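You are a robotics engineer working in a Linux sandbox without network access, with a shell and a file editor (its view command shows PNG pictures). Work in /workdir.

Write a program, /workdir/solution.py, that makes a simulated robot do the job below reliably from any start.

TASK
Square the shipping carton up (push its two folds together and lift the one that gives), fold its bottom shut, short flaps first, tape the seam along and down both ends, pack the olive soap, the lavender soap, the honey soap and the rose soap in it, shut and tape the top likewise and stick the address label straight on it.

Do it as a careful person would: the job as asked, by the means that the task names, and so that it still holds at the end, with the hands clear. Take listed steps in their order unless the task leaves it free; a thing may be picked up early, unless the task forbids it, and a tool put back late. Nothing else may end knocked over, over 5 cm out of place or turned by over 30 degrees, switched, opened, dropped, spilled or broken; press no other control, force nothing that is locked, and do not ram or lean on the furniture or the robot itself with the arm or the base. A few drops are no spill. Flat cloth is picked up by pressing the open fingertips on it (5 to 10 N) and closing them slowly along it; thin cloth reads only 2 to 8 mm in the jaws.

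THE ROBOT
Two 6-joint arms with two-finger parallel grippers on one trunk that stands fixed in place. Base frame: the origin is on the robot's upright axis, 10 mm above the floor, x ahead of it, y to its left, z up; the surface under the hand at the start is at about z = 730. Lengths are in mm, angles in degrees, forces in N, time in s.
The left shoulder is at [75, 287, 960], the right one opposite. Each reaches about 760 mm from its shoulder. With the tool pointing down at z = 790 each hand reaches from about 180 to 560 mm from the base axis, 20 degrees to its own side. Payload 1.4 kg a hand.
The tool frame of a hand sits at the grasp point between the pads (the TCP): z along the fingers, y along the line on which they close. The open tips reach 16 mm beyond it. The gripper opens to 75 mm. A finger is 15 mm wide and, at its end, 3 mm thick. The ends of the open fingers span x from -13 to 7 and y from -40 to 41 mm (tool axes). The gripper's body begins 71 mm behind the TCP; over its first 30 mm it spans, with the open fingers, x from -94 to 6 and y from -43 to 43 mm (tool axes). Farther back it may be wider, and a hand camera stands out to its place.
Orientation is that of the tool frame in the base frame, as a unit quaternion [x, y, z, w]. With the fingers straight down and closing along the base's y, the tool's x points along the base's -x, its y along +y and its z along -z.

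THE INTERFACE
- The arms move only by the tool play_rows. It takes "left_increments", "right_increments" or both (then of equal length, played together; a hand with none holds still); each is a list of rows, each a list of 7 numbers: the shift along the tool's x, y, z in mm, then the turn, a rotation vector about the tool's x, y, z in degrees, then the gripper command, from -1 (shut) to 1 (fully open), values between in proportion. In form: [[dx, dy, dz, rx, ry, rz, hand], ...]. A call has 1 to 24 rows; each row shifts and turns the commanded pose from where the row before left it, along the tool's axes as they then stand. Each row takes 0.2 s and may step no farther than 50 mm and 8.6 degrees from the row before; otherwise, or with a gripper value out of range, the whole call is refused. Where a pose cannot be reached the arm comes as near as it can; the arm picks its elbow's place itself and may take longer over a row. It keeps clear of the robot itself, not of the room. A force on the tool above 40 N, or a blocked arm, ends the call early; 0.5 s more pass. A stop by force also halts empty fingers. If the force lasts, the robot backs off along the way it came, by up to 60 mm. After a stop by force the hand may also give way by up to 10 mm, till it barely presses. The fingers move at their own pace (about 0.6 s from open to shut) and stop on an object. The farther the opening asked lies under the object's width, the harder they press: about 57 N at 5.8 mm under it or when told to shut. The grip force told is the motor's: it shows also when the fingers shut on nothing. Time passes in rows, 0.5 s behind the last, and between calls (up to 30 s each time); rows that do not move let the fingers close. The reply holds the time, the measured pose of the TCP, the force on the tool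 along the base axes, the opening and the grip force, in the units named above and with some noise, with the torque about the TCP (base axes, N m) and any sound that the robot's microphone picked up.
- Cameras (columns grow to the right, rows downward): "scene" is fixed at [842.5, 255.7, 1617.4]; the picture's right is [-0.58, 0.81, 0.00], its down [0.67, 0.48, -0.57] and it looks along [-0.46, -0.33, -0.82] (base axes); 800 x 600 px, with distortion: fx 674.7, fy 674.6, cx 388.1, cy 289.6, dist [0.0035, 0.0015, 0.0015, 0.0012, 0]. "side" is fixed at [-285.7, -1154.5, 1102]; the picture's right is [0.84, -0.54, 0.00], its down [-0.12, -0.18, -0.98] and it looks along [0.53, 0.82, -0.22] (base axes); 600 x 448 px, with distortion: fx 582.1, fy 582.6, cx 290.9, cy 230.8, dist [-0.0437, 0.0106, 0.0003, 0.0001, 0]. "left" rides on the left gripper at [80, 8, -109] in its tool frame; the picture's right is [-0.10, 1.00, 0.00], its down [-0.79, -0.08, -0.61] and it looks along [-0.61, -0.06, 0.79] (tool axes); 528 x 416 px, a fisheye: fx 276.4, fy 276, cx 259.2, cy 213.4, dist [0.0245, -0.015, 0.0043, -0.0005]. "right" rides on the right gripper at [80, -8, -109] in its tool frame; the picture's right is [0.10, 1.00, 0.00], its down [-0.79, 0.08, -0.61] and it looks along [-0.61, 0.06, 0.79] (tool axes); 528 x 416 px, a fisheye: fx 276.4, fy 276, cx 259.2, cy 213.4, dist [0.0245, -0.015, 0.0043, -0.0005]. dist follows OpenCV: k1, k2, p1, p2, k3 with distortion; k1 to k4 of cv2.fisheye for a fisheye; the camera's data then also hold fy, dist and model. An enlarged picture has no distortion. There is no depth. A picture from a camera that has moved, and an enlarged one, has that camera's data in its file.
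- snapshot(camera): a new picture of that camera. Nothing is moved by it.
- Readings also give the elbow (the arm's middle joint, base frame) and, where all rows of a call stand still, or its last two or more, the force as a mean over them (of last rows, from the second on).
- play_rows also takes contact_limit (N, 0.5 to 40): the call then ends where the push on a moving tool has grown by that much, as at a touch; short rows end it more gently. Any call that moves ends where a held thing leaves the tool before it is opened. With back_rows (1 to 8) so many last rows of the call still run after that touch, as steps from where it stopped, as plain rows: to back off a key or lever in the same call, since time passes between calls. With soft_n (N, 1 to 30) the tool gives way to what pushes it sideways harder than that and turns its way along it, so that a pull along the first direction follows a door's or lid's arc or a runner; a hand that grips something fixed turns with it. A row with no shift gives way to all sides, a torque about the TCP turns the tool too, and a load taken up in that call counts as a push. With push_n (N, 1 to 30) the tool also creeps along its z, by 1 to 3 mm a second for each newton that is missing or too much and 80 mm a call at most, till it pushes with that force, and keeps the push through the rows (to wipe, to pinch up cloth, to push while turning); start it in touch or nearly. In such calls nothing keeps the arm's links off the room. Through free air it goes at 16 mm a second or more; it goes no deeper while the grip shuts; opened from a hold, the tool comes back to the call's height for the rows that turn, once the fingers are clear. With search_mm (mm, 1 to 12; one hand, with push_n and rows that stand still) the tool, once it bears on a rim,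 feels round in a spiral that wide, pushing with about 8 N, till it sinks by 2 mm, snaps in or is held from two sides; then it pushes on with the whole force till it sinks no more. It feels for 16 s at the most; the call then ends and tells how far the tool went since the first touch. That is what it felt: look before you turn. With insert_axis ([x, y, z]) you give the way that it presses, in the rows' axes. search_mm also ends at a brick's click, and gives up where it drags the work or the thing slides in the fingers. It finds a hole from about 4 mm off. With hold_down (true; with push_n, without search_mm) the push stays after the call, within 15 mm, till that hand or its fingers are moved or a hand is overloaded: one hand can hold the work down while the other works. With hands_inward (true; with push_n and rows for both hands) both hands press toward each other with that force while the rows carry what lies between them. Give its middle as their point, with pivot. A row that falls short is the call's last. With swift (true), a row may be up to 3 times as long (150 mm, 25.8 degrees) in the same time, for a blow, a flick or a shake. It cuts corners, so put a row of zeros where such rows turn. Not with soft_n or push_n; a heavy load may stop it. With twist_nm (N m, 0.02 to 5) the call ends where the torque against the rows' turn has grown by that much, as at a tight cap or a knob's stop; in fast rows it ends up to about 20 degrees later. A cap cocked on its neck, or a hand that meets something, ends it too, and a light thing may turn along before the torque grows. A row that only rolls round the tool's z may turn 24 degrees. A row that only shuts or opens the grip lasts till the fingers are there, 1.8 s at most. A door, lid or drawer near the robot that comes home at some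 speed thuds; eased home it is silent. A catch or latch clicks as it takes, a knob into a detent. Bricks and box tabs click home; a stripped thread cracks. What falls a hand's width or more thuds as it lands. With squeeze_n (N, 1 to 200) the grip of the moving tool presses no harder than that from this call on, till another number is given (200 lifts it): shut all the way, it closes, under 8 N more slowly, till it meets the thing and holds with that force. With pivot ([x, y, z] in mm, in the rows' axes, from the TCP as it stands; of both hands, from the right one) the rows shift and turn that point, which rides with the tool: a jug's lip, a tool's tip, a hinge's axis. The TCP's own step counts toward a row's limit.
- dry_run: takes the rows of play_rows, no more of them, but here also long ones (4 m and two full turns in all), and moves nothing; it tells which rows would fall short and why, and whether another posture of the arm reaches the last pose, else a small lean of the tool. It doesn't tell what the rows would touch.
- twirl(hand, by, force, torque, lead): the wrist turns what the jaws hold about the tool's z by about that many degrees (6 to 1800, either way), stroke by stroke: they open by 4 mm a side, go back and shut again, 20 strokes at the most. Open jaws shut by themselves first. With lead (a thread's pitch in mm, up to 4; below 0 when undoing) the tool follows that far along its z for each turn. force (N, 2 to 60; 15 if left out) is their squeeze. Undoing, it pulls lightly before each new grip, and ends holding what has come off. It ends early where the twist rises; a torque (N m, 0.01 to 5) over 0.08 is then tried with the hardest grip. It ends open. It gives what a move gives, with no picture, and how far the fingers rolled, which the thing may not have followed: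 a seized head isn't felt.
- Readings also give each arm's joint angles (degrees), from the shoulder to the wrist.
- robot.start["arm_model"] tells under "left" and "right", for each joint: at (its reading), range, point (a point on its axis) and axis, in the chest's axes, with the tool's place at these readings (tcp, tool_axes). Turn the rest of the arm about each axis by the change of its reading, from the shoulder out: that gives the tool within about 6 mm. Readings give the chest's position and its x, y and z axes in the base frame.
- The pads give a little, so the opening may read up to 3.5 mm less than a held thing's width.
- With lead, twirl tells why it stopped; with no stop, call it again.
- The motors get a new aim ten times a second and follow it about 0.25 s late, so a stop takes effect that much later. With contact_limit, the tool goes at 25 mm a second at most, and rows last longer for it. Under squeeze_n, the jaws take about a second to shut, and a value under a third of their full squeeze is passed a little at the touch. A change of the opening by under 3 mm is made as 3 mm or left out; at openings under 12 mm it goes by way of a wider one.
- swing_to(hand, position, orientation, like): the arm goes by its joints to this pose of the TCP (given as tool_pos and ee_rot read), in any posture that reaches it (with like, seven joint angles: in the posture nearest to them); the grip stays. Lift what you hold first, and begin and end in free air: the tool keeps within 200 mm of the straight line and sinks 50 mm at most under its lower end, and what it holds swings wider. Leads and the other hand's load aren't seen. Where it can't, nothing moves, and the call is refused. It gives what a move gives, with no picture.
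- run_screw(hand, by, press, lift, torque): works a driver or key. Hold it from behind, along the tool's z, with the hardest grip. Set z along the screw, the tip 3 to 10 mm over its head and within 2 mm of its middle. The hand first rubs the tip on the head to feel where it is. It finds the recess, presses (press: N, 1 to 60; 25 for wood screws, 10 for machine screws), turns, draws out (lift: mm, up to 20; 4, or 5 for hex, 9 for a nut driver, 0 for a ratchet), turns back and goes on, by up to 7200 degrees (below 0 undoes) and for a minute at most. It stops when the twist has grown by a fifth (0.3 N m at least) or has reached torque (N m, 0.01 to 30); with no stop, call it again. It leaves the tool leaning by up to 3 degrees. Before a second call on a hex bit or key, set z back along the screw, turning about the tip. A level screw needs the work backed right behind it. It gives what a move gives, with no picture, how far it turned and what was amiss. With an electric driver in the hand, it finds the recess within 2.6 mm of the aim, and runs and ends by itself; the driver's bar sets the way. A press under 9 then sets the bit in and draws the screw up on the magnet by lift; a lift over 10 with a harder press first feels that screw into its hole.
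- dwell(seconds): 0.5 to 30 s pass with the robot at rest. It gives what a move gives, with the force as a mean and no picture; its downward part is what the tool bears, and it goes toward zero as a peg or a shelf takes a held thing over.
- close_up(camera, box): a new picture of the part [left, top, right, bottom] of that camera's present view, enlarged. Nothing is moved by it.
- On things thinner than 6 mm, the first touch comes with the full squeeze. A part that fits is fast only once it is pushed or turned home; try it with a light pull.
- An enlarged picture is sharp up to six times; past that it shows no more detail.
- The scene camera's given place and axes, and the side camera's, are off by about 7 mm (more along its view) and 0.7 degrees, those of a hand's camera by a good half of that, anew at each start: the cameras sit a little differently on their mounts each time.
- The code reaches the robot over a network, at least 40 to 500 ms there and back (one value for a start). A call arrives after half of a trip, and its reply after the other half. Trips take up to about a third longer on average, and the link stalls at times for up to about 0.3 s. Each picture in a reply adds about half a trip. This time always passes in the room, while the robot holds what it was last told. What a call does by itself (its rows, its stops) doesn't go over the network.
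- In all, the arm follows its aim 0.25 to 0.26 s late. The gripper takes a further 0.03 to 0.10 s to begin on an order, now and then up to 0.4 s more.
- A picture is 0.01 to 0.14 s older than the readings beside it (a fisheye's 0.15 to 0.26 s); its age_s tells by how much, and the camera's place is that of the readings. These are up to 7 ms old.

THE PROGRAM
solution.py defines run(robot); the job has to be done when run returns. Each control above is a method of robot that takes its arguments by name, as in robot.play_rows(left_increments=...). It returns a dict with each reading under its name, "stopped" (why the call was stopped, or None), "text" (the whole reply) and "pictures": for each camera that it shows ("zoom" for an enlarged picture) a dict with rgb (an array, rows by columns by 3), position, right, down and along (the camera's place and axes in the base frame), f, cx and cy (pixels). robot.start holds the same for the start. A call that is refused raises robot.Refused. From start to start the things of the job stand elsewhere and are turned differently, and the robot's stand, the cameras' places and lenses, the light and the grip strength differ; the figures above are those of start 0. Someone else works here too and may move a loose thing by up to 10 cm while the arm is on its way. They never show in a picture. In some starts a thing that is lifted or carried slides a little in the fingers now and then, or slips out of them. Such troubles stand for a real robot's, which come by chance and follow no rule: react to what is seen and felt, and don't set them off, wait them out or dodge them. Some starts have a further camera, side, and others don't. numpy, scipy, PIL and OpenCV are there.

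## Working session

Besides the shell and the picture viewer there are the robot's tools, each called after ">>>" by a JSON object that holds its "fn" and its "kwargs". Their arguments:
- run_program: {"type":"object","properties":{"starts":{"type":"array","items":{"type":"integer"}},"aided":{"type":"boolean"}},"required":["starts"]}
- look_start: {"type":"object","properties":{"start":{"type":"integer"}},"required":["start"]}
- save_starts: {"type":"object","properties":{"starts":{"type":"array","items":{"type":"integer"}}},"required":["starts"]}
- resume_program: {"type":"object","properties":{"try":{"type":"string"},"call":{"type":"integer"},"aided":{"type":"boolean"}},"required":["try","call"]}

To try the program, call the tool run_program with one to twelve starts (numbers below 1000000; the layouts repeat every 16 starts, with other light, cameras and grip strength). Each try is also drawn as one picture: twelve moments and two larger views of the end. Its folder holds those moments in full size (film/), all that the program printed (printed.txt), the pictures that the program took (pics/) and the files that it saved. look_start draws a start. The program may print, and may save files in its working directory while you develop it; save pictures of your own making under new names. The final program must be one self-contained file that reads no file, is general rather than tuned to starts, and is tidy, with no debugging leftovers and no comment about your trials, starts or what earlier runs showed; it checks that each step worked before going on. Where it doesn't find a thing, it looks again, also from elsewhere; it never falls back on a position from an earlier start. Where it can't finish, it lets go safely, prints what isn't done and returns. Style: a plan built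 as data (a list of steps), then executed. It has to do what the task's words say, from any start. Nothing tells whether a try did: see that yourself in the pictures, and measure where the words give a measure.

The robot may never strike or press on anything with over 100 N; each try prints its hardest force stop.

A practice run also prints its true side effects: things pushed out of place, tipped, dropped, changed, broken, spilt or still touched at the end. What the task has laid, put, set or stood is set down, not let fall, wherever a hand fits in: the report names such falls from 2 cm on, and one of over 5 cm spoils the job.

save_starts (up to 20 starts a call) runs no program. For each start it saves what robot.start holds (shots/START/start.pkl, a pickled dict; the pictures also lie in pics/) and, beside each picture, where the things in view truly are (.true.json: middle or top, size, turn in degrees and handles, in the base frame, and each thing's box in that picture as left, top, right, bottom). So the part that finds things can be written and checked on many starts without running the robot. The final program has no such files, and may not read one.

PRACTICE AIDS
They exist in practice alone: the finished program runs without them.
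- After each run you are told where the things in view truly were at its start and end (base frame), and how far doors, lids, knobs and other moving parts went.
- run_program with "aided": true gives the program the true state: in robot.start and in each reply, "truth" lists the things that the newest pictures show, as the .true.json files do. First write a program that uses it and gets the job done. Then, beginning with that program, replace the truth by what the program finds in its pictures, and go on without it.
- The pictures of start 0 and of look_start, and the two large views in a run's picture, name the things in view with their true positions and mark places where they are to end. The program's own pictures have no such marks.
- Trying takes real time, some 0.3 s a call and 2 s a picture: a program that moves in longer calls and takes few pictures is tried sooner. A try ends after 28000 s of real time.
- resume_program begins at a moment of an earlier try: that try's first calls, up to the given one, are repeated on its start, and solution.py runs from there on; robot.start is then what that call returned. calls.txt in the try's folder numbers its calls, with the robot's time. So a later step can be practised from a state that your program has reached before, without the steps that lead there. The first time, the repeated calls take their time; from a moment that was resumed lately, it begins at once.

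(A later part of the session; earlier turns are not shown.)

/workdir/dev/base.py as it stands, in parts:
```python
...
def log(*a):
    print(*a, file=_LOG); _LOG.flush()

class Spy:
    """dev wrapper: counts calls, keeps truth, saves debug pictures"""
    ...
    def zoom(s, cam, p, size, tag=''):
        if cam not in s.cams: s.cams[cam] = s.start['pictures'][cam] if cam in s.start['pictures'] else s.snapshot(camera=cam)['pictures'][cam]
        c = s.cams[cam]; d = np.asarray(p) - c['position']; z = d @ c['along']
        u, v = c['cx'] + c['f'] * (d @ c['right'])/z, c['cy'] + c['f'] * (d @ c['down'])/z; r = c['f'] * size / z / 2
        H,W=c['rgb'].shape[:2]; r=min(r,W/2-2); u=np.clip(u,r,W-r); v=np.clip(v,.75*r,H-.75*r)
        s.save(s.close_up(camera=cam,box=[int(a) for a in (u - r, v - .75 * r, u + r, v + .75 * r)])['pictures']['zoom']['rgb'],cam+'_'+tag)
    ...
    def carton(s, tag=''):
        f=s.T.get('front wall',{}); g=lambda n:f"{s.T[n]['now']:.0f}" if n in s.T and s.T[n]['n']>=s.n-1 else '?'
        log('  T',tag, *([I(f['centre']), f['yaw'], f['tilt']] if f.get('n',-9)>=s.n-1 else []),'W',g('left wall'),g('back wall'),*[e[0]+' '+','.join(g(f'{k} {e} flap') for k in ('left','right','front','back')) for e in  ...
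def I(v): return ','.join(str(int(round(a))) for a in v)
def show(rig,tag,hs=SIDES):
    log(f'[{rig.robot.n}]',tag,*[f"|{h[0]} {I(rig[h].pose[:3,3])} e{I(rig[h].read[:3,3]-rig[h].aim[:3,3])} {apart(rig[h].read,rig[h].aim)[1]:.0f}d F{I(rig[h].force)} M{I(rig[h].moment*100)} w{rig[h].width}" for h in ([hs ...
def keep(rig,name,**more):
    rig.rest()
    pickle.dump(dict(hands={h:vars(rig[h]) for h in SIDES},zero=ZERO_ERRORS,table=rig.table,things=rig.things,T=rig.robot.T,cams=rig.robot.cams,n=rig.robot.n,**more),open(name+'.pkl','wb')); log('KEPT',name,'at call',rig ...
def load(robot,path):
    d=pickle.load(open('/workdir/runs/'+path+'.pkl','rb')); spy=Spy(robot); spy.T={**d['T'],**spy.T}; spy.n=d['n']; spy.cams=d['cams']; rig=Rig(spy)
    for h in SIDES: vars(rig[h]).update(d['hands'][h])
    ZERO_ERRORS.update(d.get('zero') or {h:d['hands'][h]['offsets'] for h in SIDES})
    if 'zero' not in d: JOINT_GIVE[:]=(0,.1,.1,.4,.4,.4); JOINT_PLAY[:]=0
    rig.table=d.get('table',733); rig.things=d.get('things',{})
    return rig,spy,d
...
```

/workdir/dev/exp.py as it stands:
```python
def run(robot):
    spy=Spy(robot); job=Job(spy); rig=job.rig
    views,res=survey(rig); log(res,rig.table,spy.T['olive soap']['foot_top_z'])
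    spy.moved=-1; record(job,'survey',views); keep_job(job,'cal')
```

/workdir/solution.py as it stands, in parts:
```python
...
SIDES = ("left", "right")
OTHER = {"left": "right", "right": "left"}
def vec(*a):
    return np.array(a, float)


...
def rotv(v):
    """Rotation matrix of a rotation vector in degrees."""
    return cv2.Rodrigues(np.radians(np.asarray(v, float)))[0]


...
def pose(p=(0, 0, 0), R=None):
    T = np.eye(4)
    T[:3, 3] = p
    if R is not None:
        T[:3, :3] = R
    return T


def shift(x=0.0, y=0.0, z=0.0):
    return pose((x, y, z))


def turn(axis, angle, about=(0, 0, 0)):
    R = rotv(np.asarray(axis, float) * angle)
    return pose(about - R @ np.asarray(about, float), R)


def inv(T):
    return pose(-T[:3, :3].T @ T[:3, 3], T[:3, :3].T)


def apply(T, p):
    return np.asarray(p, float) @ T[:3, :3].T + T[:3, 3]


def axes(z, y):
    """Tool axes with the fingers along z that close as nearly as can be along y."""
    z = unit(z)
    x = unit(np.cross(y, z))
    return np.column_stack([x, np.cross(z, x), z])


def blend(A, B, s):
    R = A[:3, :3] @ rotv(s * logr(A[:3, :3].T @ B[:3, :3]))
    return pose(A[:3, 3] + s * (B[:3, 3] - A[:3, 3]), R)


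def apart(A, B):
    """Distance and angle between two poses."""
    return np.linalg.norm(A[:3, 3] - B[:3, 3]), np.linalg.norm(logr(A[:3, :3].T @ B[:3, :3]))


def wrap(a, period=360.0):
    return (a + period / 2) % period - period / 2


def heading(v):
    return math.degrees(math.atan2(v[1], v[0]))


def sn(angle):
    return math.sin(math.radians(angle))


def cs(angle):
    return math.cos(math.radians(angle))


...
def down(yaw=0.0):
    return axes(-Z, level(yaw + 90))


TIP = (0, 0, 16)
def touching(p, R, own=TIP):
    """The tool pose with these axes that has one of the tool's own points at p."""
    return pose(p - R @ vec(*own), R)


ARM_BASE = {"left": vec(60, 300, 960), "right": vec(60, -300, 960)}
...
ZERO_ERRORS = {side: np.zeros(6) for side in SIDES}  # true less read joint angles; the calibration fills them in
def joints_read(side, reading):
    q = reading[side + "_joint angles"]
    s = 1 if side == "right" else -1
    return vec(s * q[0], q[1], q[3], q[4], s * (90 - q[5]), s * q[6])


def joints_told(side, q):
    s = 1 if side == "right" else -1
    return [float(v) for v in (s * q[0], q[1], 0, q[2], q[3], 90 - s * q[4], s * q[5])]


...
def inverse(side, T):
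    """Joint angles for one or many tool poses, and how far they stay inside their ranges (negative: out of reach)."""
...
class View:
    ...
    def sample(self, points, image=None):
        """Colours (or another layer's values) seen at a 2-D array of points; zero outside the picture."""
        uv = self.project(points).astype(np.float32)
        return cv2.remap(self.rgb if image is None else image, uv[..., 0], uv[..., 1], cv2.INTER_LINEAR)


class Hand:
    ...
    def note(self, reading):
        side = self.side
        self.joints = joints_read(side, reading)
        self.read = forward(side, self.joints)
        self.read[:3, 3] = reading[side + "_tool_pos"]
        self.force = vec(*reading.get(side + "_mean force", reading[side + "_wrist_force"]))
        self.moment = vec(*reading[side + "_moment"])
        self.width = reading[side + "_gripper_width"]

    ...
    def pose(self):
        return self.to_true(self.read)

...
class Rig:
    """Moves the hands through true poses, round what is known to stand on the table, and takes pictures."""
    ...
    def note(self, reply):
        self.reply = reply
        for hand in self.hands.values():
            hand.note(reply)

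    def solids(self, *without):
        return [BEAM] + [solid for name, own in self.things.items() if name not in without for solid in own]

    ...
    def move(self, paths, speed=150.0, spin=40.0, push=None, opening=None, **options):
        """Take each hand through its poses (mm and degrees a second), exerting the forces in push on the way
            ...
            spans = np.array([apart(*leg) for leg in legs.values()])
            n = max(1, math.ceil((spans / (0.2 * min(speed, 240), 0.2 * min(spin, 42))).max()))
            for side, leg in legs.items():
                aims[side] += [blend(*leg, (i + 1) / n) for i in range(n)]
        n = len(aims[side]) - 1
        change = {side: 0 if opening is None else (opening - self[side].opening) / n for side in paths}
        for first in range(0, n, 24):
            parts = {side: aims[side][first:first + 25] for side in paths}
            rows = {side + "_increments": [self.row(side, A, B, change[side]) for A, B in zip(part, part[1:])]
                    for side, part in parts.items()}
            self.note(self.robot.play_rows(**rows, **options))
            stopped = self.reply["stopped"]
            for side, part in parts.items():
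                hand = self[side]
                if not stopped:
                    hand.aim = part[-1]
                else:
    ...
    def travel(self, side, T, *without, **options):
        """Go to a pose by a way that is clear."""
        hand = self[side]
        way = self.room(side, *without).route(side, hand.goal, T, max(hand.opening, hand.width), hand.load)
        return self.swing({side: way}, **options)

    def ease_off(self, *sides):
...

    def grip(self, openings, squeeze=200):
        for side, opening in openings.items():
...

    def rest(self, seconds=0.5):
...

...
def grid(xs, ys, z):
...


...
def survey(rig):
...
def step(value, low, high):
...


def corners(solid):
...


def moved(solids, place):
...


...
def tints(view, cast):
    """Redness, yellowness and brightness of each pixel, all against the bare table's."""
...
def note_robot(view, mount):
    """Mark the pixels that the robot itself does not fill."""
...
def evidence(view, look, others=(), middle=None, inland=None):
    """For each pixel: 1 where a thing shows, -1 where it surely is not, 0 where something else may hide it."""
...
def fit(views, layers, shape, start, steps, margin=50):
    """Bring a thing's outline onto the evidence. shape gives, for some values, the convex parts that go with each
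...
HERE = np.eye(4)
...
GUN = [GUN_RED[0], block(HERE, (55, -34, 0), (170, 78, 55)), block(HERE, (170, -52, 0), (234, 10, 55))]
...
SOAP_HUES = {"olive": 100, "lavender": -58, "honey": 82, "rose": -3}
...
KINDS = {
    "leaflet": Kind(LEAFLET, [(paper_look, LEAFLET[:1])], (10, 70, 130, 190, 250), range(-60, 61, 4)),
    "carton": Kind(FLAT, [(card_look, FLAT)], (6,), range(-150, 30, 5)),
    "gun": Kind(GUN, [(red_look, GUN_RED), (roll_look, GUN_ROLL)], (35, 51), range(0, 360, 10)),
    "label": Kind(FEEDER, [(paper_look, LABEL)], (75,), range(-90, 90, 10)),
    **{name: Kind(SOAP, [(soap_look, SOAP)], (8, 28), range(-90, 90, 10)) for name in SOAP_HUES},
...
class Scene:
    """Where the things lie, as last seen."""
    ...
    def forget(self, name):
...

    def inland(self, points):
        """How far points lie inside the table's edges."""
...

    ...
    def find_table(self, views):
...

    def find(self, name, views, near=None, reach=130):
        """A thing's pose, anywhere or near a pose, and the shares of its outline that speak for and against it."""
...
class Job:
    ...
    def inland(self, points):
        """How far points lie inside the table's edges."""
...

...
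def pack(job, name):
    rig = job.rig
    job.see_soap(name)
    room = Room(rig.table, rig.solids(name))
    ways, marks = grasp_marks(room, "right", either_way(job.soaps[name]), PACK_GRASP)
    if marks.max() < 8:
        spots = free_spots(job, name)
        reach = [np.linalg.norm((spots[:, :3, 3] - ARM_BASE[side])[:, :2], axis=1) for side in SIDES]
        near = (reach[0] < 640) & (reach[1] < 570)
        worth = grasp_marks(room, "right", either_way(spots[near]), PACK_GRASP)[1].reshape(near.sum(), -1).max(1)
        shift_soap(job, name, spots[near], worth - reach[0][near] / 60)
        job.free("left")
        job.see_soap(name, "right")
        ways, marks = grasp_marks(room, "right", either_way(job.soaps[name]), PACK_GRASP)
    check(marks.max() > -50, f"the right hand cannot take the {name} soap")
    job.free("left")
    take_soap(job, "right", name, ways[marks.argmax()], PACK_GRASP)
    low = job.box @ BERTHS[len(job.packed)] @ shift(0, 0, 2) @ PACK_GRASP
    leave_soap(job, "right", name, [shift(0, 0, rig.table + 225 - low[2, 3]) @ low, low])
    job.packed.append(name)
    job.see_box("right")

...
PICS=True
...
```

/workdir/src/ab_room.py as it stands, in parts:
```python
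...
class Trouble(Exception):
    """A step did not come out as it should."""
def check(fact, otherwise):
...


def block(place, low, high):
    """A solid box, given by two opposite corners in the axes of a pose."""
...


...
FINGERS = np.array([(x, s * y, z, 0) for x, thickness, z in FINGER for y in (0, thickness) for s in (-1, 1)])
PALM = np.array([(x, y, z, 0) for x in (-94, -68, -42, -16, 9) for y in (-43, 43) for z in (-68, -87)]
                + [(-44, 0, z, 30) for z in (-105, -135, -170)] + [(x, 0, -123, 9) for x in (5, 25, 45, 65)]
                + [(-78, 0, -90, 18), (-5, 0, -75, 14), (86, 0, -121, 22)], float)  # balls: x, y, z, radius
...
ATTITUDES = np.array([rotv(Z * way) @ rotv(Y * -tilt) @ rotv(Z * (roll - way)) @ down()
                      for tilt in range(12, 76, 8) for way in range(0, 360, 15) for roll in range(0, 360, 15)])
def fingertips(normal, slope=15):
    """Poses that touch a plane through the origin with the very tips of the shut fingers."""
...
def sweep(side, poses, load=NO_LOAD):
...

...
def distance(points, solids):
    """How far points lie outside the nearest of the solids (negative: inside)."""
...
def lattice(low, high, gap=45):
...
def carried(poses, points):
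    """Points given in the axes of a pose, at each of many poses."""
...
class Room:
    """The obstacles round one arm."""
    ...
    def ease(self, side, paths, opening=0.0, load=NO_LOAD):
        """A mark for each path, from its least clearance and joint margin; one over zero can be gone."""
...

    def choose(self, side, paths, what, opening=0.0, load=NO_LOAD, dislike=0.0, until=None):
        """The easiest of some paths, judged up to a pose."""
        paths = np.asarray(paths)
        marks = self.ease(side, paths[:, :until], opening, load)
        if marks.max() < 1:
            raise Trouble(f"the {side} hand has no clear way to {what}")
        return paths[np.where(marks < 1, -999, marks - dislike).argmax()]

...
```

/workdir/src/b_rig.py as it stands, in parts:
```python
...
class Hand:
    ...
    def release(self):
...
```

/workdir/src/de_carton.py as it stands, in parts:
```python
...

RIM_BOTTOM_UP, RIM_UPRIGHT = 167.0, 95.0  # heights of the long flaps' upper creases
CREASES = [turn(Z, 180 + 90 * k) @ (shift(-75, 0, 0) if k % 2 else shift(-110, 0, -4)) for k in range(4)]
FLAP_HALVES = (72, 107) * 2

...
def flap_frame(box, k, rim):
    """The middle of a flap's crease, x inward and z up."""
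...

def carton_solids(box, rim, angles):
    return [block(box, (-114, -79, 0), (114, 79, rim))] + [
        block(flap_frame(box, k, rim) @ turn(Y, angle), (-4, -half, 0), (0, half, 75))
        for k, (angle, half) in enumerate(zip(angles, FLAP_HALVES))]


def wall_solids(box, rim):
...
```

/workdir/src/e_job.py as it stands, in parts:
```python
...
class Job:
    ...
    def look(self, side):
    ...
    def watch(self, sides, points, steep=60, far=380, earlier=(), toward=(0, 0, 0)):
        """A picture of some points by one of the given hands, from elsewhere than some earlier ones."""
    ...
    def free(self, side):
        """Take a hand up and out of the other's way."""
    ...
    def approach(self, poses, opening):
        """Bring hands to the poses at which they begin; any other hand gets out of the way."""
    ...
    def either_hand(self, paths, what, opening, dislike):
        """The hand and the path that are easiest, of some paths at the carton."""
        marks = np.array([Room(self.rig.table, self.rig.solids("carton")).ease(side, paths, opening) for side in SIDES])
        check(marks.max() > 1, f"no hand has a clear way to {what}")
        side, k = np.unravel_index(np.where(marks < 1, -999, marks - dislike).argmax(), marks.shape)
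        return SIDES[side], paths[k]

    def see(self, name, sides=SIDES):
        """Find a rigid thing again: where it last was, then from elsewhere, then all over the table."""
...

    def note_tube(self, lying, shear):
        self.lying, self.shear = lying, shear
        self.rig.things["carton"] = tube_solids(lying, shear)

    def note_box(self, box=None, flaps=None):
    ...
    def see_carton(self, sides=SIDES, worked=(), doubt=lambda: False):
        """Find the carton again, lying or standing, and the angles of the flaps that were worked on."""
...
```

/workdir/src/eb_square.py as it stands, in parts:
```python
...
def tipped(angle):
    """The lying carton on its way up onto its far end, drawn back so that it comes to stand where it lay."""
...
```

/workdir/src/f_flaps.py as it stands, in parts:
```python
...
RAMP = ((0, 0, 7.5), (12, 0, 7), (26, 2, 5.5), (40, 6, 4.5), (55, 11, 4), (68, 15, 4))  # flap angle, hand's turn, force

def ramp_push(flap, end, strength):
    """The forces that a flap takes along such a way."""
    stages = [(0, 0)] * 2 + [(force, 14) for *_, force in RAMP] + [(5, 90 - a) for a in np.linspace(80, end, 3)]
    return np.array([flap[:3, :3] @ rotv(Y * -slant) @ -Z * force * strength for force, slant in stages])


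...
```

```bash
cd /workdir && python3 - <<'E'
p='src/f_flaps.py'; s=open(p).read()
a=s.index('def ramp_push'); s=s[:a]+'''def ramp_ways(k, places):
    """Ways to fold a flap by its top edge under a sloping side of the shut fingers, and the forces that it takes.

    The push is so steep that the light carton stays put. The ways are given from the middle of the carton's rim."""
    flap, end = CREASES[k], 90 if k % 2 else 118
    fingers = FINGERS[:28, :3] @ np.swapaxes(ATTITUDES, 1, 2)
    tips = fingers[np.arange(len(fingers)), (fingers[:, :8] @ vec(sn(25), 0, -cs(25))).argmax(1)]
    behind = fingers[:, 8:] - tips[:, None]
    slopes = np.degrees(np.arctan2(behind[..., 2], behind[..., 0]))
    paths = []
    for i in np.flatnonzero(np.abs(slopes.min(1) - 27) < 4):
        ramp = behind[i, slopes[i].argmin()]
        ramp = 17 * ramp / math.hypot(ramp[0], ramp[2])
        path = [pose(rotv(Y * a) @ (-4, 0, 75), rotv(Y * flatter)) @ pose(-tips[i] - ramp, ATTITUDES[i])
                for a, flatter, _ in RAMP]
        path += [pose(rotv(Y * a) @ (-4, -ramp[1], 57), rotv(Y * flatter)) @ pose(-tips[i], ATTITUDES[i])
                 for a, flatter in np.linspace((80, 15), (end, 0), 3)]
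        paths += [flap @ shift(0, place, 0) @ np.array(path) for place in places]
    stages = [(force, 14) for *_, force in RAMP] + [(5, 90 - a) for a in np.linspace(80, end, 3)]
    return np.array(paths), np.array([flap[:3, :3] @ rotv(Y * -slant) @ -Z * force * (1.4 if k % 2 else 1) for force, slant in stages])


def wedge_ways():
    """Ways to hold both short flaps down, one with the fingertips and one with the heel of the fingers."""
    poses = []
    for roll, skew in product(range(-12, 25, 6), range(-24, 17, 8)):
        R = rotv(Z * skew) @ rotv(X * roll) @ rotv(Y * 33) @ down()
        tip, heel = R @ (-6, 0, 16), R @ (-94, 0, -52)
        poses += [pose(vec(0, y, -2) - (*(tip + heel)[:2] / 2, heel[2]), R) for y in range(15, 41, 5)]
    return np.stack([shift(0, 0, 90) @ poses, poses], 1)


RAMP_WAYS = [ramp_ways(k, places) for k, places in enumerate(((0,), (20, 40), (-15, 0), (70, 85)))]
RAMP_SIDES = ("right", "right", "right", "left")
WEDGE_WAYS = wedge_ways()


def ramp_way(rig, box, rim, k, without=(), other=None):
    flaps = carton_solids(box, rim, (0, 0, 0, 0))[1:]
    body, end = block(box, (-114, -79, 0), (114, 79, rim - 25)), block(box, (60, -79, 0), (114, 79, rim - 4))
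    near = (flaps[1:], [body], [*flaps[1::2], end], [flaps[1], body])[k]
    paths = box @ shift(0, 0, rim) @ RAMP_WAYS[k][0]
    return Room(rig.table, rig.solids("carton", *without) + near, other).choose(
        RAMP_SIDES[k], paths, "a flap", judged=(0, 2, 4) if k == 3 else (0, 2, 4, 6, 8), dislike=8 * paths[:, 0, 2, 2])


def wedge_way(rig, box, rim, without=()):
    beside = carton_solids(box, rim, (90, -8, 90, 45))[2::2]
    return Room(rig.table, rig.solids("carton", *without) + beside).choose(
        "right", box @ shift(0, 0, rim) @ WEDGE_WAYS, "the short flaps", dislike=8 * WEDGE_WAYS[:, 0, 2, 2])


class Ramp:
    """One hand's way over one flap, from where that flap stands."""

    def __init__(self, job, k):
        self.rig, self.side = job.rig, RAMP_SIDES[k]
        self.path = ramp_way(job.rig, job.box, job.rim, k, other=job.rig.room(self.side).other)
        self.forces = RAMP_WAYS[k][1] @ job.box[:3, :3].T
        self.done = int(np.argmin([abs(angle + 4 - job.flaps[k]) for angle, *_ in RAMP]))
        outward = 75 * sn(min(0, job.flaps[k] + 4)) * flap_frame(job.box, k, job.rim)[:3, 0]
        self.path[0, :3, 3] += outward
        job.rig[self.side].opening = 0
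        job.rig.travel(self.side, shift(0, 0, 40) @ self.path[self.done])
        job.rig.move({self.side: shift(0, 0, 8) @ self.path[self.done]}, speed=60)

    def go(self, until=9):
        part = slice(self.done, until)
        self.rig.move({self.side: self.path[part]}, speed=40, push={self.side: (self.forces[part], TIP)})
        self.done = until


def astride(rim, k, angle, roll, place, tilt):
    """The tool with a standing flap between its pads."""
    return flap_frame(HERE, k, rim) @ turn(Y, angle) @ touching(vec(-2, place, 48), rotv(X * tilt) @ axes(-Z, roll * X))


def set_box(job):
    """Slide the open carton to where both hands work well on it."""
    rig, site = job.rig, job.sites["work"]
    ways = list(product((1, 3), (1, -1), (0, -35, 35), range(-45, 46, 15)))
    dislike = vec(*(abs(place) / 15 + abs(tilt) / 15 for *_, place, tilt in ways))
    for allowed in (1, 1, 2):
        gap, angle = apart(job.box, site)
        if gap < 12 * allowed and angle < 3.5 * allowed:
            return
        grasps = np.array([astride(job.rim, way[0], job.flaps[way[0]], *way[1:]) for way in ways])
        stops = [shift(0, 0, 55) @ job.box] + [blend(job.box, site, s) for s in (0, 0.5, 1)] + [shift(0, 0, 55) @ site]
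        fingers = carried(grasps, np.vstack([FINGERS, PALM])[:, :3])
        cramped = distance(fingers, carton_solids(HERE, job.rim, job.flaps)[1::2]).min(1) < 12
        side, path = job.either_hand(np.array(stops) @ grasps[:, None], "a flap", 46, dislike + 50 * cramped)
        job.approach({side: path[0]}, 46)
        rig.move({side: path[1]}, speed=80)
        rig.grip({side: 0})
        rig.move({side: [shift(0, 0, 3) @ path[2], path[3]]}, speed=80, spin=25)
        rig.grip({side: 36})
        rig.move({side: path[4]})
        job.box = site
        job.see_carton([side])
    check(apart(job.box, site)[0] < 25, "the carton does not follow the hand")


def fold_short(job, k):
    rig, enough = job.rig, 58 if job.rim == RIM_BOTTOM_UP else 45  # the soaps stop the top flaps early
    if job.flaps[k] > enough:
        return
    job.free("left")
    ramp = Ramp(job, k)
    if job.packed:
        ramp.path[-1] = blend(*ramp.path[-2:], 0.5)
    ramp.go()
    rig.rest(2.0)
    DEV(job, 'short', 'right')
    rig.move({"right": shift(0, 0, 70) @ rig["right"].goal})
    job.flaps[k] = enough + 15
    job.see_carton(["right"], [k], lambda: job.flaps[k] <= enough)
    check(job.flaps[k] > enough, "a short flap has not taken its fold")


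def fold_long(job):
    rig = job.rig
    if min(job.flaps[1::2]) > 40:
        return
    if job.flaps[3] < 35:
        wedge = wedge_way(rig, job.box, job.rim)
        job.approach({"right": wedge[0]}, 0)
        rig.move({"right": wedge[1]}, speed=60, push={"right": (-6 * Z, (-50, 0, -18))})
        DEV(job, "wedge")
        near = Ramp(job, 3)
        near.go(5)
        DEV(job, "near55")
        rig.move({"right": wedge[0]}, speed=80)
        rig.move({"right": shift(0, -120, 0) @ wedge[0]})
    else:
        job.free("right")
        near = Ramp(job, 3)
    near.go()
    job.flaps = [90, job.flaps[1], 90, 90]
    job.see_carton(["right"])
    Ramp(job, 1).go()
    DEV(job, "both")
    rig.rest(1.5)
    rig.move({side: shift(0, 0, 80) @ rig[side].goal for side in SIDES}, speed=80)
    job.note_box(flaps=(88, 53, 88, 53))
    job.free("right")
    job.see_carton(["left"], [1, 3], lambda: min(job.flaps[1::2]) <= 40)
    check(min(job.flaps[1::2]) > 40, "a long flap has not taken its fold")
'''
open(p,'w').write(s)
p='src/ab_room.py'; s=open(p).read()
s=s.replace("dislike=0.0, until=None):","dislike=0.0, judged=slice(None)):").replace("judged up to a pose.","judged by all or some of their poses.").replace("paths[:, :until]","paths[:, judged]")
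open(p,'w').write(s)
E
cat > src/g_tape.py <<'E'


# ---------------------------------------------------------------- taping

ROLLER = vec(221, -39, 29)  # in the gun's frame
OVER, BESIDE = 12.5, 126.5  # where the roller's middle is as it touches the carton's top or its end
GUN_BALLS = np.array([(x, 0, 29, 20) for x in (-60, -25, 10, 45)] + [(195, -20, 29, 32)]
                     + [(114.5 + 30 * cs(a), 22.5 + 30 * sn(a), 29, 36) for a in range(0, 360, 60)])
GUN_PITCHES = vec(20, 10, 30, 40)
GUN_GRASPS = np.array([pose((32, 0, 25), rotv(Y * -pitch) @ axes(-Z, -Y)) for pitch in GUN_PITCHES])
STROKE = ((BESIDE + 25, -55, -15), (BESIDE, -12, -15), (104, OVER, 5), (10, OVER, 15), (-40, OVER, 35), (-90, OVER, 52),
          (-BESIDE, 0, 55), (-BESIDE, -55, 55), (-BESIDE - 40, -55, 15))  # the roller's x and z, the gun's pitch
BRACES = list(product((-85, -70, -55, -40), (35, 45, 55, 65), range(-75, 1, 15), range(0, 360, 30)))  # x, tilt, way, roll
BRACE_POSES = np.array([touching(vec(x, 58, 0), rotv(Z * way) @ rotv(Y * -tilt) @ down(roll)) for x, tilt, way, roll in BRACES])


def gun_at(top, stops):
    """The gun with its roller over the seam, set to be drawn toward -x; at pitch 0 its handle is upright."""
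    return np.expand_dims(top, -3) @ np.array([touching(vec(x, 0, z), rotv(Y * -pitch) @ axes(-Y, X), ROLLER)
                                               for x, z, pitch in stops])


def stroke_marks(rig, tops, without=()):
    """How easily cartons with these tops are taped, with each grasp of the gun."""
    guns, room = gun_at(tops, STROKE), Room(rig.table, rig.solids("carton", "gun", *without))
    clear = (distance(carried(guns, GUN_BALLS[:, :3]), room.solids) - GUN_BALLS[:, 3]).min((1, 2))
    return np.array([np.minimum(room.ease("right", guns @ grasp, 22), clear) for grasp in GUN_GRASPS]).T


def pick_marks(rig, gun):
    low = gun @ GUN_GRASPS
    return Room(rig.table, rig.solids("gun", "carton")).ease("right", np.stack([shift(0, 0, 60) @ low, low], 1), 60)


def brace_way(rig, top, grasp, without=()):
    """The left hand's way onto the carton's corner, beside the gun as it goes down the end."""
    ending = gun_at(top, STROKE[3:-1])
    room = Room(rig.table, rig.solids("carton", *without) + [solid for gun in ending for solid in moved(GUN, gun)],
                sweep("right", ending @ grasp))
    braces = top @ BRACE_POSES
    low = (FINGERS[:, :3] @ braces[:, 2, :3].T).min(0) - 16 * braces[:, 2, 2]
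    braces[:, 2, 3] -= low
    return room.choose("left", np.stack([shift(0, 0, 40) @ braces, braces], 1), "the carton's corner",
                       dislike=vec(*(tilt / 10 - x / 30 for x, tilt, *_ in BRACES)) + 50 * (low < -6))


def hold_gun(hand, held):
    hand.take("gun", held, 4.2, (100, 10, 27), GUN_BALLS)


def see_held_gun(job):
    """See how the gun sits in the fingers."""
    hand, view = job.rig["right"], job.look("right")
    tool = view.place @ inv(hand.mount @ hand.mount_error)
    parts = [np.array([corners(solid) for solid in solids]) for _, solids in KINDS["gun"].looks]

    def seat(values):
        return hand.held @ shift(*values[:2]) @ turn(Y, values[2], inv(hand.held)[:3, 3])

    values, shown, amiss = fit([view], [[evidence(view, red_look)]], lambda v: [apply(tool @ seat(v), parts[0])],
                               (0, 0, 0), (4, 4, 4))
    log_held(job, view, values, shown, amiss)
    check(17 < hand.width < 27 and shown > 0.3, "the tape gun is not in the fingers")


def take_gun(job):
    rig, hand, scene = job.rig, job.rig["right"], job.scene
    if hand.holds == "gun":
        return
    job.see("gun", ["right"])
    marks = np.minimum(pick_marks(rig, scene["gun"]), stroke_marks(rig, [job.box @ shift(0, 0, job.rim + 4)])[0])
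    grasp = GUN_GRASPS[(np.minimum(marks, 8) - np.abs(GUN_PITCHES - 20) / 5).argmax()]
    log('  gun marks', I(marks))
    job.hover("right", "gun", grasp, 60)
    job.gun_home = scene["gun"] if job.gun_home is None else job.gun_home
    rig.move({"right": scene["gun"] @ grasp}, speed=80)
    rig.grip({"right": 0})
    check(17 < hand.width < 27, "the tape gun is not in the fingers")
    scene.forget("gun")
    hold_gun(hand, inv(grasp))
    rig.move({"right": shift(0, 0, 70) @ hand.goal}, speed=80)
    see_held_gun(job)


def put_gun_back(job):
    rig, hand = job.rig, job.rig["right"]
    if hand.holds != "gun":
        return
    home = job.gun_home @ inv(hand.held)
    rig.travel("right", shift(0, 0, 70) @ home)
    see_held_gun(job)
    rig.move({"right": shift(0, 0, 15) @ home}, speed=80)
    rig.move({"right": home}, speed=30)
    hand.release()
    rig.move({"right": home})
    rig.grip({"right": 60})
    rig.move({"right": shift(0, 0, 60) @ home})
    job.scene.note("gun", job.gun_home)
    job.scene.find("gun", [job.look("right")], job.gun_home)


def tape(job):
    """Lay tape up one end, along the seam and down the other end, and cut it; the left hand keeps the carton shut."""
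    take_gun(job)
    rig, left, right = job.rig, job.rig["left"], job.rig["right"]
    top = job.box @ shift(0, 0, job.rim + 4)
    along = top[:3, 0]

    def draw(stops, force=(0, 0, 0), speed=50):
        rig.move({"right": gun_at(top, stops) @ inv(right.held)}, speed=speed,
                 push={"right": (vec(*force), apply(right.held, ROLLER))})
        log_roller(job, top, stops)

    brace = brace_way(rig, top, inv(right.held))
    hold = [top @ touching(vec(-80, 0, up), rotv(Y * -40) @ axes(-Z, Y)) for up in (60, 30, 0)]
    left.opening = 64
    rig.travel("left", hold[0])
    rig.move({"left": hold[1:2 + (job.flaps[1] > 80)]}, speed=50)
    for force in (14, 22):
        rig.move({"left": hold[2]}, speed=40, push={"left": (-force * Z, TIP)})
    job.note_box(flaps=(90, 90, 90, 90))
    rig.travel("right", gun_at(top, STROKE)[0] @ inv(right.held))
    see_held_gun(job)
    draw([(BESIDE, -55, -15)])
    draw([(BESIDE, -55, -15), (BESIDE, -12, -15)], -4 * along, 40)
    draw([(BESIDE - 3, -10, -15), (BESIDE - 5, 4, -10), (110, 10, 0)])
    draw([(104, OVER, 5), (10, OVER, 15)], -6 * Z)
    rig.ease_off("left")
    rig.move({"left": pose(-40 * along) @ hold[0]})
    left.opening = 0
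    rig.travel("left", brace[0])
    rig.move({"left": brace[1]}, speed=50)
    rig.move({"left": brace[1]}, push={"left": (-20 * Z, TIP)})
    draw([(-40, OVER, 35), (-90, OVER, 52), (-102, OVER, 53)], -6 * Z)
    draw([(-110, OVER, 54), (-BESIDE + 2, 6, 55), (-BESIDE - 2, -12, 55)])
    draw([(-BESIDE, -12, 55), (-BESIDE, -55, 55)], 4 * along, 40)
    draw([(-BESIDE, -55, 30)], 2 * along)
    draw([(-BESIDE - 40, -55, 15)])
    rig.ease_off("left")
    rig.move({"left": brace[0]})
    job.free("left")
    draw([(-BESIDE - 40, 40, 15)], speed=120)
    put_gun_back(job)
    check_tape(job)


def taped_share(view, face, along):
    """The share of a line on one of the carton's faces that is more orange than the card on both sides of it."""
    points = apply(face, grid(along, (-50, -8, 8, 50), 0))
    orange = view.sample(points, cv2.blur(view.tints[0] + view.tints[1], (3, 3)))
    clear = view.sample(points, view.clear).min(1) > 0.9
    more = orange[:, 1:3].min(1) - orange[:, ::3].mean(1)
    log('  orange', I(100 * more[clear]))
    return np.mean(more[clear] > 0.1) if clear.any() else 0


def check_tape(job):
    views = job.see_carton(["right"])
    top = job.box @ shift(0, 0, job.rim + 4)
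    check(taped_share(views[0], top, range(-100, 101, 20)) > 0.85, "the tape does not cover the seam")
    for side, way in (("right", 0), ("left", 180)):
        end = top @ turn(Z, way) @ shift(114, 0, 0) @ turn(Y, 90)
        view = job.watch([side], apply(end, [(10, -50, 0), (40, 50, 0)]), 35, 260, toward=end[:3, 2])
        record(job, 'end', [view], end=end)
        check(taped_share(view, end, (12, 20, 28)) > 0.6, "the tape does not go down an end")
E
cat > src/h_turn.py <<'E'


# ---------------------------------------------------------------- turning the carton over

END_TIPS = {side: pose(114 * out) @ fingertips(out, 8) for side, out in zip(SIDES, (-X, X))}
ROLLS = ((158, 171, (0, -35, 102), 75), (171, 158, (0, 8, 104), 165))  # width, height, the fingertips' axle, drawn back by
ROLL_ROOM = lattice((-114, -160, 0), (114, 175, 170))


def clasp_ways(rig, stops, without=()):
    """Ways for two fingertips that take the carton by its ends and lead the line between them through some poses."""
    room, paths = Room(rig.table, rig.solids("carton", *without)), {}
    for side, out in zip(SIDES, (-X, X)):
        way = np.array([stops[0] @ pose(30 * out), *stops, stops[-1] @ pose(30 * out)])
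        paths[side] = room.choose(side, way @ END_TIPS[side][:, None], "the carton's end",
                                  dislike=25 * END_TIPS[side][:, :3, 2] @ out, judged=[1, *range(0, len(way), 2)])
    return paths


def clasp(job, stops):
    rig, paths = job.rig, clasp_ways(job.rig, stops)
    along = np.array([stops[0], *stops, stops[-1]])[:, :3, 0]
    job.approach({side: path[0] for side, path in paths.items()}, 0)
    for part, force, speed in ((1, 0, 40), (1, 9, 20), (slice(2, -1), 9, 70), (-2, 0, 40), (-1, 0, 80)):
        rig.move({side: path[part] for side, path in paths.items()}, speed=speed, spin=30,
                 push={"left": (force * along[part], TIP), "right": (-force * along[part], TIP)})
        if speed == 70: DEV(job, 'clasp', SIDES, stops[-1][:3, 3], 550)


def shove_stops(box, target, rim):
    return [blend(box, target, s) @ shift(0, -30, rim - 45) for s in (0, 0.5, 1)]


def roll_stops(box, width, height, axle, back):
    """The axle's way as the carton is drawn back and rolled onto its far side, and where the carton then lies."""
    edge, start = vec(0, width / 2, 0), box @ shift(0, -back, 0)
    stops = [start @ pose(apply(turn(X, -a, edge), axle) + a / 15 * Z, rotv(X * (25 - min(a, 50)))) for a in range(0, 91, 10)]
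    return [box @ pose(axle, rotv(X * 25))] + stops, start @ shift(0, (width + height) / 2, 0)


def shove_box(job, site):
    """Slide the shut carton to a site."""
    target = job.sites[site]
    for allowed in (1, 1.5, 2):
        gap, angle = apart(job.box, target)
        if gap < 12 * allowed and angle < 4 * allowed:
            return
        clasp(job, shove_stops(job.box, target, job.rim))
        job.box = target
        job.see_carton()
    raise Trouble("the carton does not follow the hands")


def roll_box(job, k):
    """Roll the carton a quarter turn away from the robot."""
    stops, end = roll_stops(job.box, *ROLLS[k])
    clasp(job, stops)
    job.rim = (RIM_SIDE, RIM_UPRIGHT)[k]
    job.note_box(end, (0, 0, 0, 0))
    job.see_carton()
E
python3 - <<'E'
p='/workdir/src/de_carton.py'; s=open(p).read()
s=s.replace("upper creases\n","upper creases\nRIM_SIDE = 158.0  # its height when it lies on a side with the bottom shut\n")
s=s.replace("def carton_solids(box, rim, angles):\n","def carton_solids(box, rim, angles):\n    if rim == RIM_SIDE:\n        return [block(box, (-114, -85, 0), (114, 85, rim))]\n")
open(p,'w').write(s)
p='/workdir/src/e_job.py'; s=open(p).read()
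s=s.replace("    def note_tube(",'''    def hover(self, side, name, grasp, opening):
        """Go over a thing, ready to take it, and see from there that it still lies where it did."""
        rig, scene, before = self.rig, self.scene, self.scene[name]
        rig[side].opening = opening
        rig.travel(side, shift(0, 0, 60) @ before @ grasp)
        rig.rest()
        check(scene.find(name, [self.look(side)], before), f"the {name} is no longer under the hand")
        if name in SOAP_HUES and apart(before, scene[name])[1] > 90:
            scene.note(name, scene[name] @ turn(Z, 180))
        gap, angle = apart(before, scene[name])
        check(gap < 15 and angle < 10, f"the {name} has been moved")

    def note_tube(''')
open(p,'w').write(s)
E
cat > src/i_soap.py <<'E'


# ---------------------------------------------------------------- the soaps

SOAPS = tuple(SOAP_HUES)
SOAP_OUTLINE = np.array([(x, y, 16) for x in (-44, 0, 44) for y in (-26.5, 0, 26.5)])
SOAP_BALLS = np.array([(x, y, 16, 17) for x in (-30, 0, 30) for y in (-12, 12)])
BERTHS = [shift(0, 0, z) @ turn(Z, way) @ shift(54, 0, 0) for z in (8, 41) for way in (0, 180)]  # two piles of two
HALF_TURNS = np.array([HERE, turn(Z, 180)])
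CANTS = vec(0, -8, 8)


def soap_grasp(pitch, along=0, height=25):
    return pose((along, 0, height), rotv(Y * -pitch) @ axes(-Z, -Y))


PACK_GRASP = soap_grasp(19, -13, 28)


def canted(grasp, cants=CANTS):
    return np.array([turn(X, cant, (0, 0, 20)) @ grasp for cant in cants])


def grasp_marks(room, side, soaps, grasp):
    """A grasp from either end and with the jaws level or a little canted, and a mark for each at each of some soaps."""
    grasps = (HALF_TURNS[:, None] @ canted(grasp)).reshape(-1, 4, 4)
    low = (np.reshape(soaps, (-1, 1, 4, 4)) @ grasps).reshape(-1, 4, 4)
    marks = room.ease(side, np.stack([shift(0, 0, 60) @ low, low], 1), 68).reshape(-1, len(grasps))
    return grasps, np.where(marks < 2, -99, marks - np.tile(np.abs(CANTS), 2) / 2)


def take_soap(job, side, name, grasp, level_grasp):
    rig, hand = job.rig, job.rig[side]
    job.free(OTHER[side])
    job.hover(side, name, grasp, 68)
    rig.move({side: job.scene[name] @ grasp}, speed=80)
    rig.grip({side: 0}, squeeze=35)
    check(48 < hand.width < 57, f"the {name} soap is not in the fingers")
    job.scene.forget(name)
    hand.take(name, inv(level_grasp), 1.6, (0, 0, 16), SOAP_BALLS)
    rig.move({side: shift(0, 0, 50) @ hand.goal}, speed=100)


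def leave_soap(job, side, low, above):
    rig, hand = job.rig, job.rig[side]
    rig.travel(side, shift(0, 0, above) @ low)
    check(hand.width > 45, f"the {hand.holds} soap has slipped from the fingers")
    rig.move({side: shift(0, 0, 20) @ low}, speed=110)
    rig.move({side: low}, speed=40)
    DEV(job, 'leave', side, low[:3, 3], 400)
    hand.release()
    rig.grip({side: 62})
    rig.move({side: shift(0, 0, above) @ low}, speed=120)


def free_spots(job, name, zones=()):
    """Places on the table where a soap has room, outside some zones."""
    rig = job.rig
    middles = grid(np.arange(200, 660, 25), np.arange(-450, 560, 25), rig.table).reshape(-1, 3)
    spots = np.array([pose(p, R) for R in (rotv(Z * yaw) for yaw in range(-90, 90, 20)) for p in middles])
    outlines = carried(spots, SOAP_OUTLINE)
    return spots[(distance(outlines, rig.solids(name)).min(1) > 34) & (distance(outlines, zones).min(1) > 12)
                 & (job.scene.inland(outlines).min(1) > 25)]


def from_base(side, poses):
    return np.linalg.norm((poses[..., :3, 3] - ARM_BASE[side])[..., :2], axis=-1)


def shift_soap(job, name, spots, worth):
    """Put a soap down at the best of some places that a hand can bring it to."""
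    rig, best = job.rig, (-50, None)
    check(len(spots), f"there is no room for the {name} soap")
    order = np.argsort(-worth)[:200]
    room = Room(rig.table, rig.solids(name))
    for side, pitch in product(SIDES, (0, -15, -30, -45, 15)):
        grasps, first = grasp_marks(room, side, job.scene[name], soap_grasp(pitch))
        if first.max() < -50:
            continue
        marks = grasp_marks(room, side, spots[order], soap_grasp(pitch))[1]
        marks += first.max() + worth[order, None] - worth.max() - abs(pitch) / 15
        if marks.max() > best[0]:
            k, way = np.unravel_index(marks.argmax(), marks.shape)
            best = (marks.max(), side, pitch, grasps[first.argmax()], grasps[way], spots[order[k]])
    check(best[1], f"no hand can move the {name} soap")
    _, side, pitch, take, put, spot = best
    log('  shift', name, side, round(best[0]), I(job.scene[name][:2, 3]), '->', I(spot[:2, 3]), round(heading(spot[:3, 0])), pitch)
    take_soap(job, side, name, take, soap_grasp(pitch))
    leave_soap(job, side, shift(0, 0, 1.5) @ spot @ put, 50)
    job.scene.note(name, spot)


def berth_pose(rig, box, k):
    """The tool as it sets a soap down in the carton."""
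    ways = list(product(range(-16, 17, 4), range(-12, 13, 4)))
    low = np.array([box @ shift(0, y, 1.5 + 22 * abs(sn(cant))) @ BERTHS[k] @ canted(PACK_GRASP, [cant])[0] for cant, y in ways])
    sides = wall_solids(box, RIM_UPRIGHT) + carton_solids(box, RIM_UPRIGHT, (-4, -4, -4, -4))[1:]
    path = Room(rig.table, sides).choose("right", np.stack([shift(0, 0, 100) @ low, low], 1), "the carton's floor", 62,
                                         dislike=vec(*(abs(cant) / 2 + abs(y) / 3 for cant, y in ways)))
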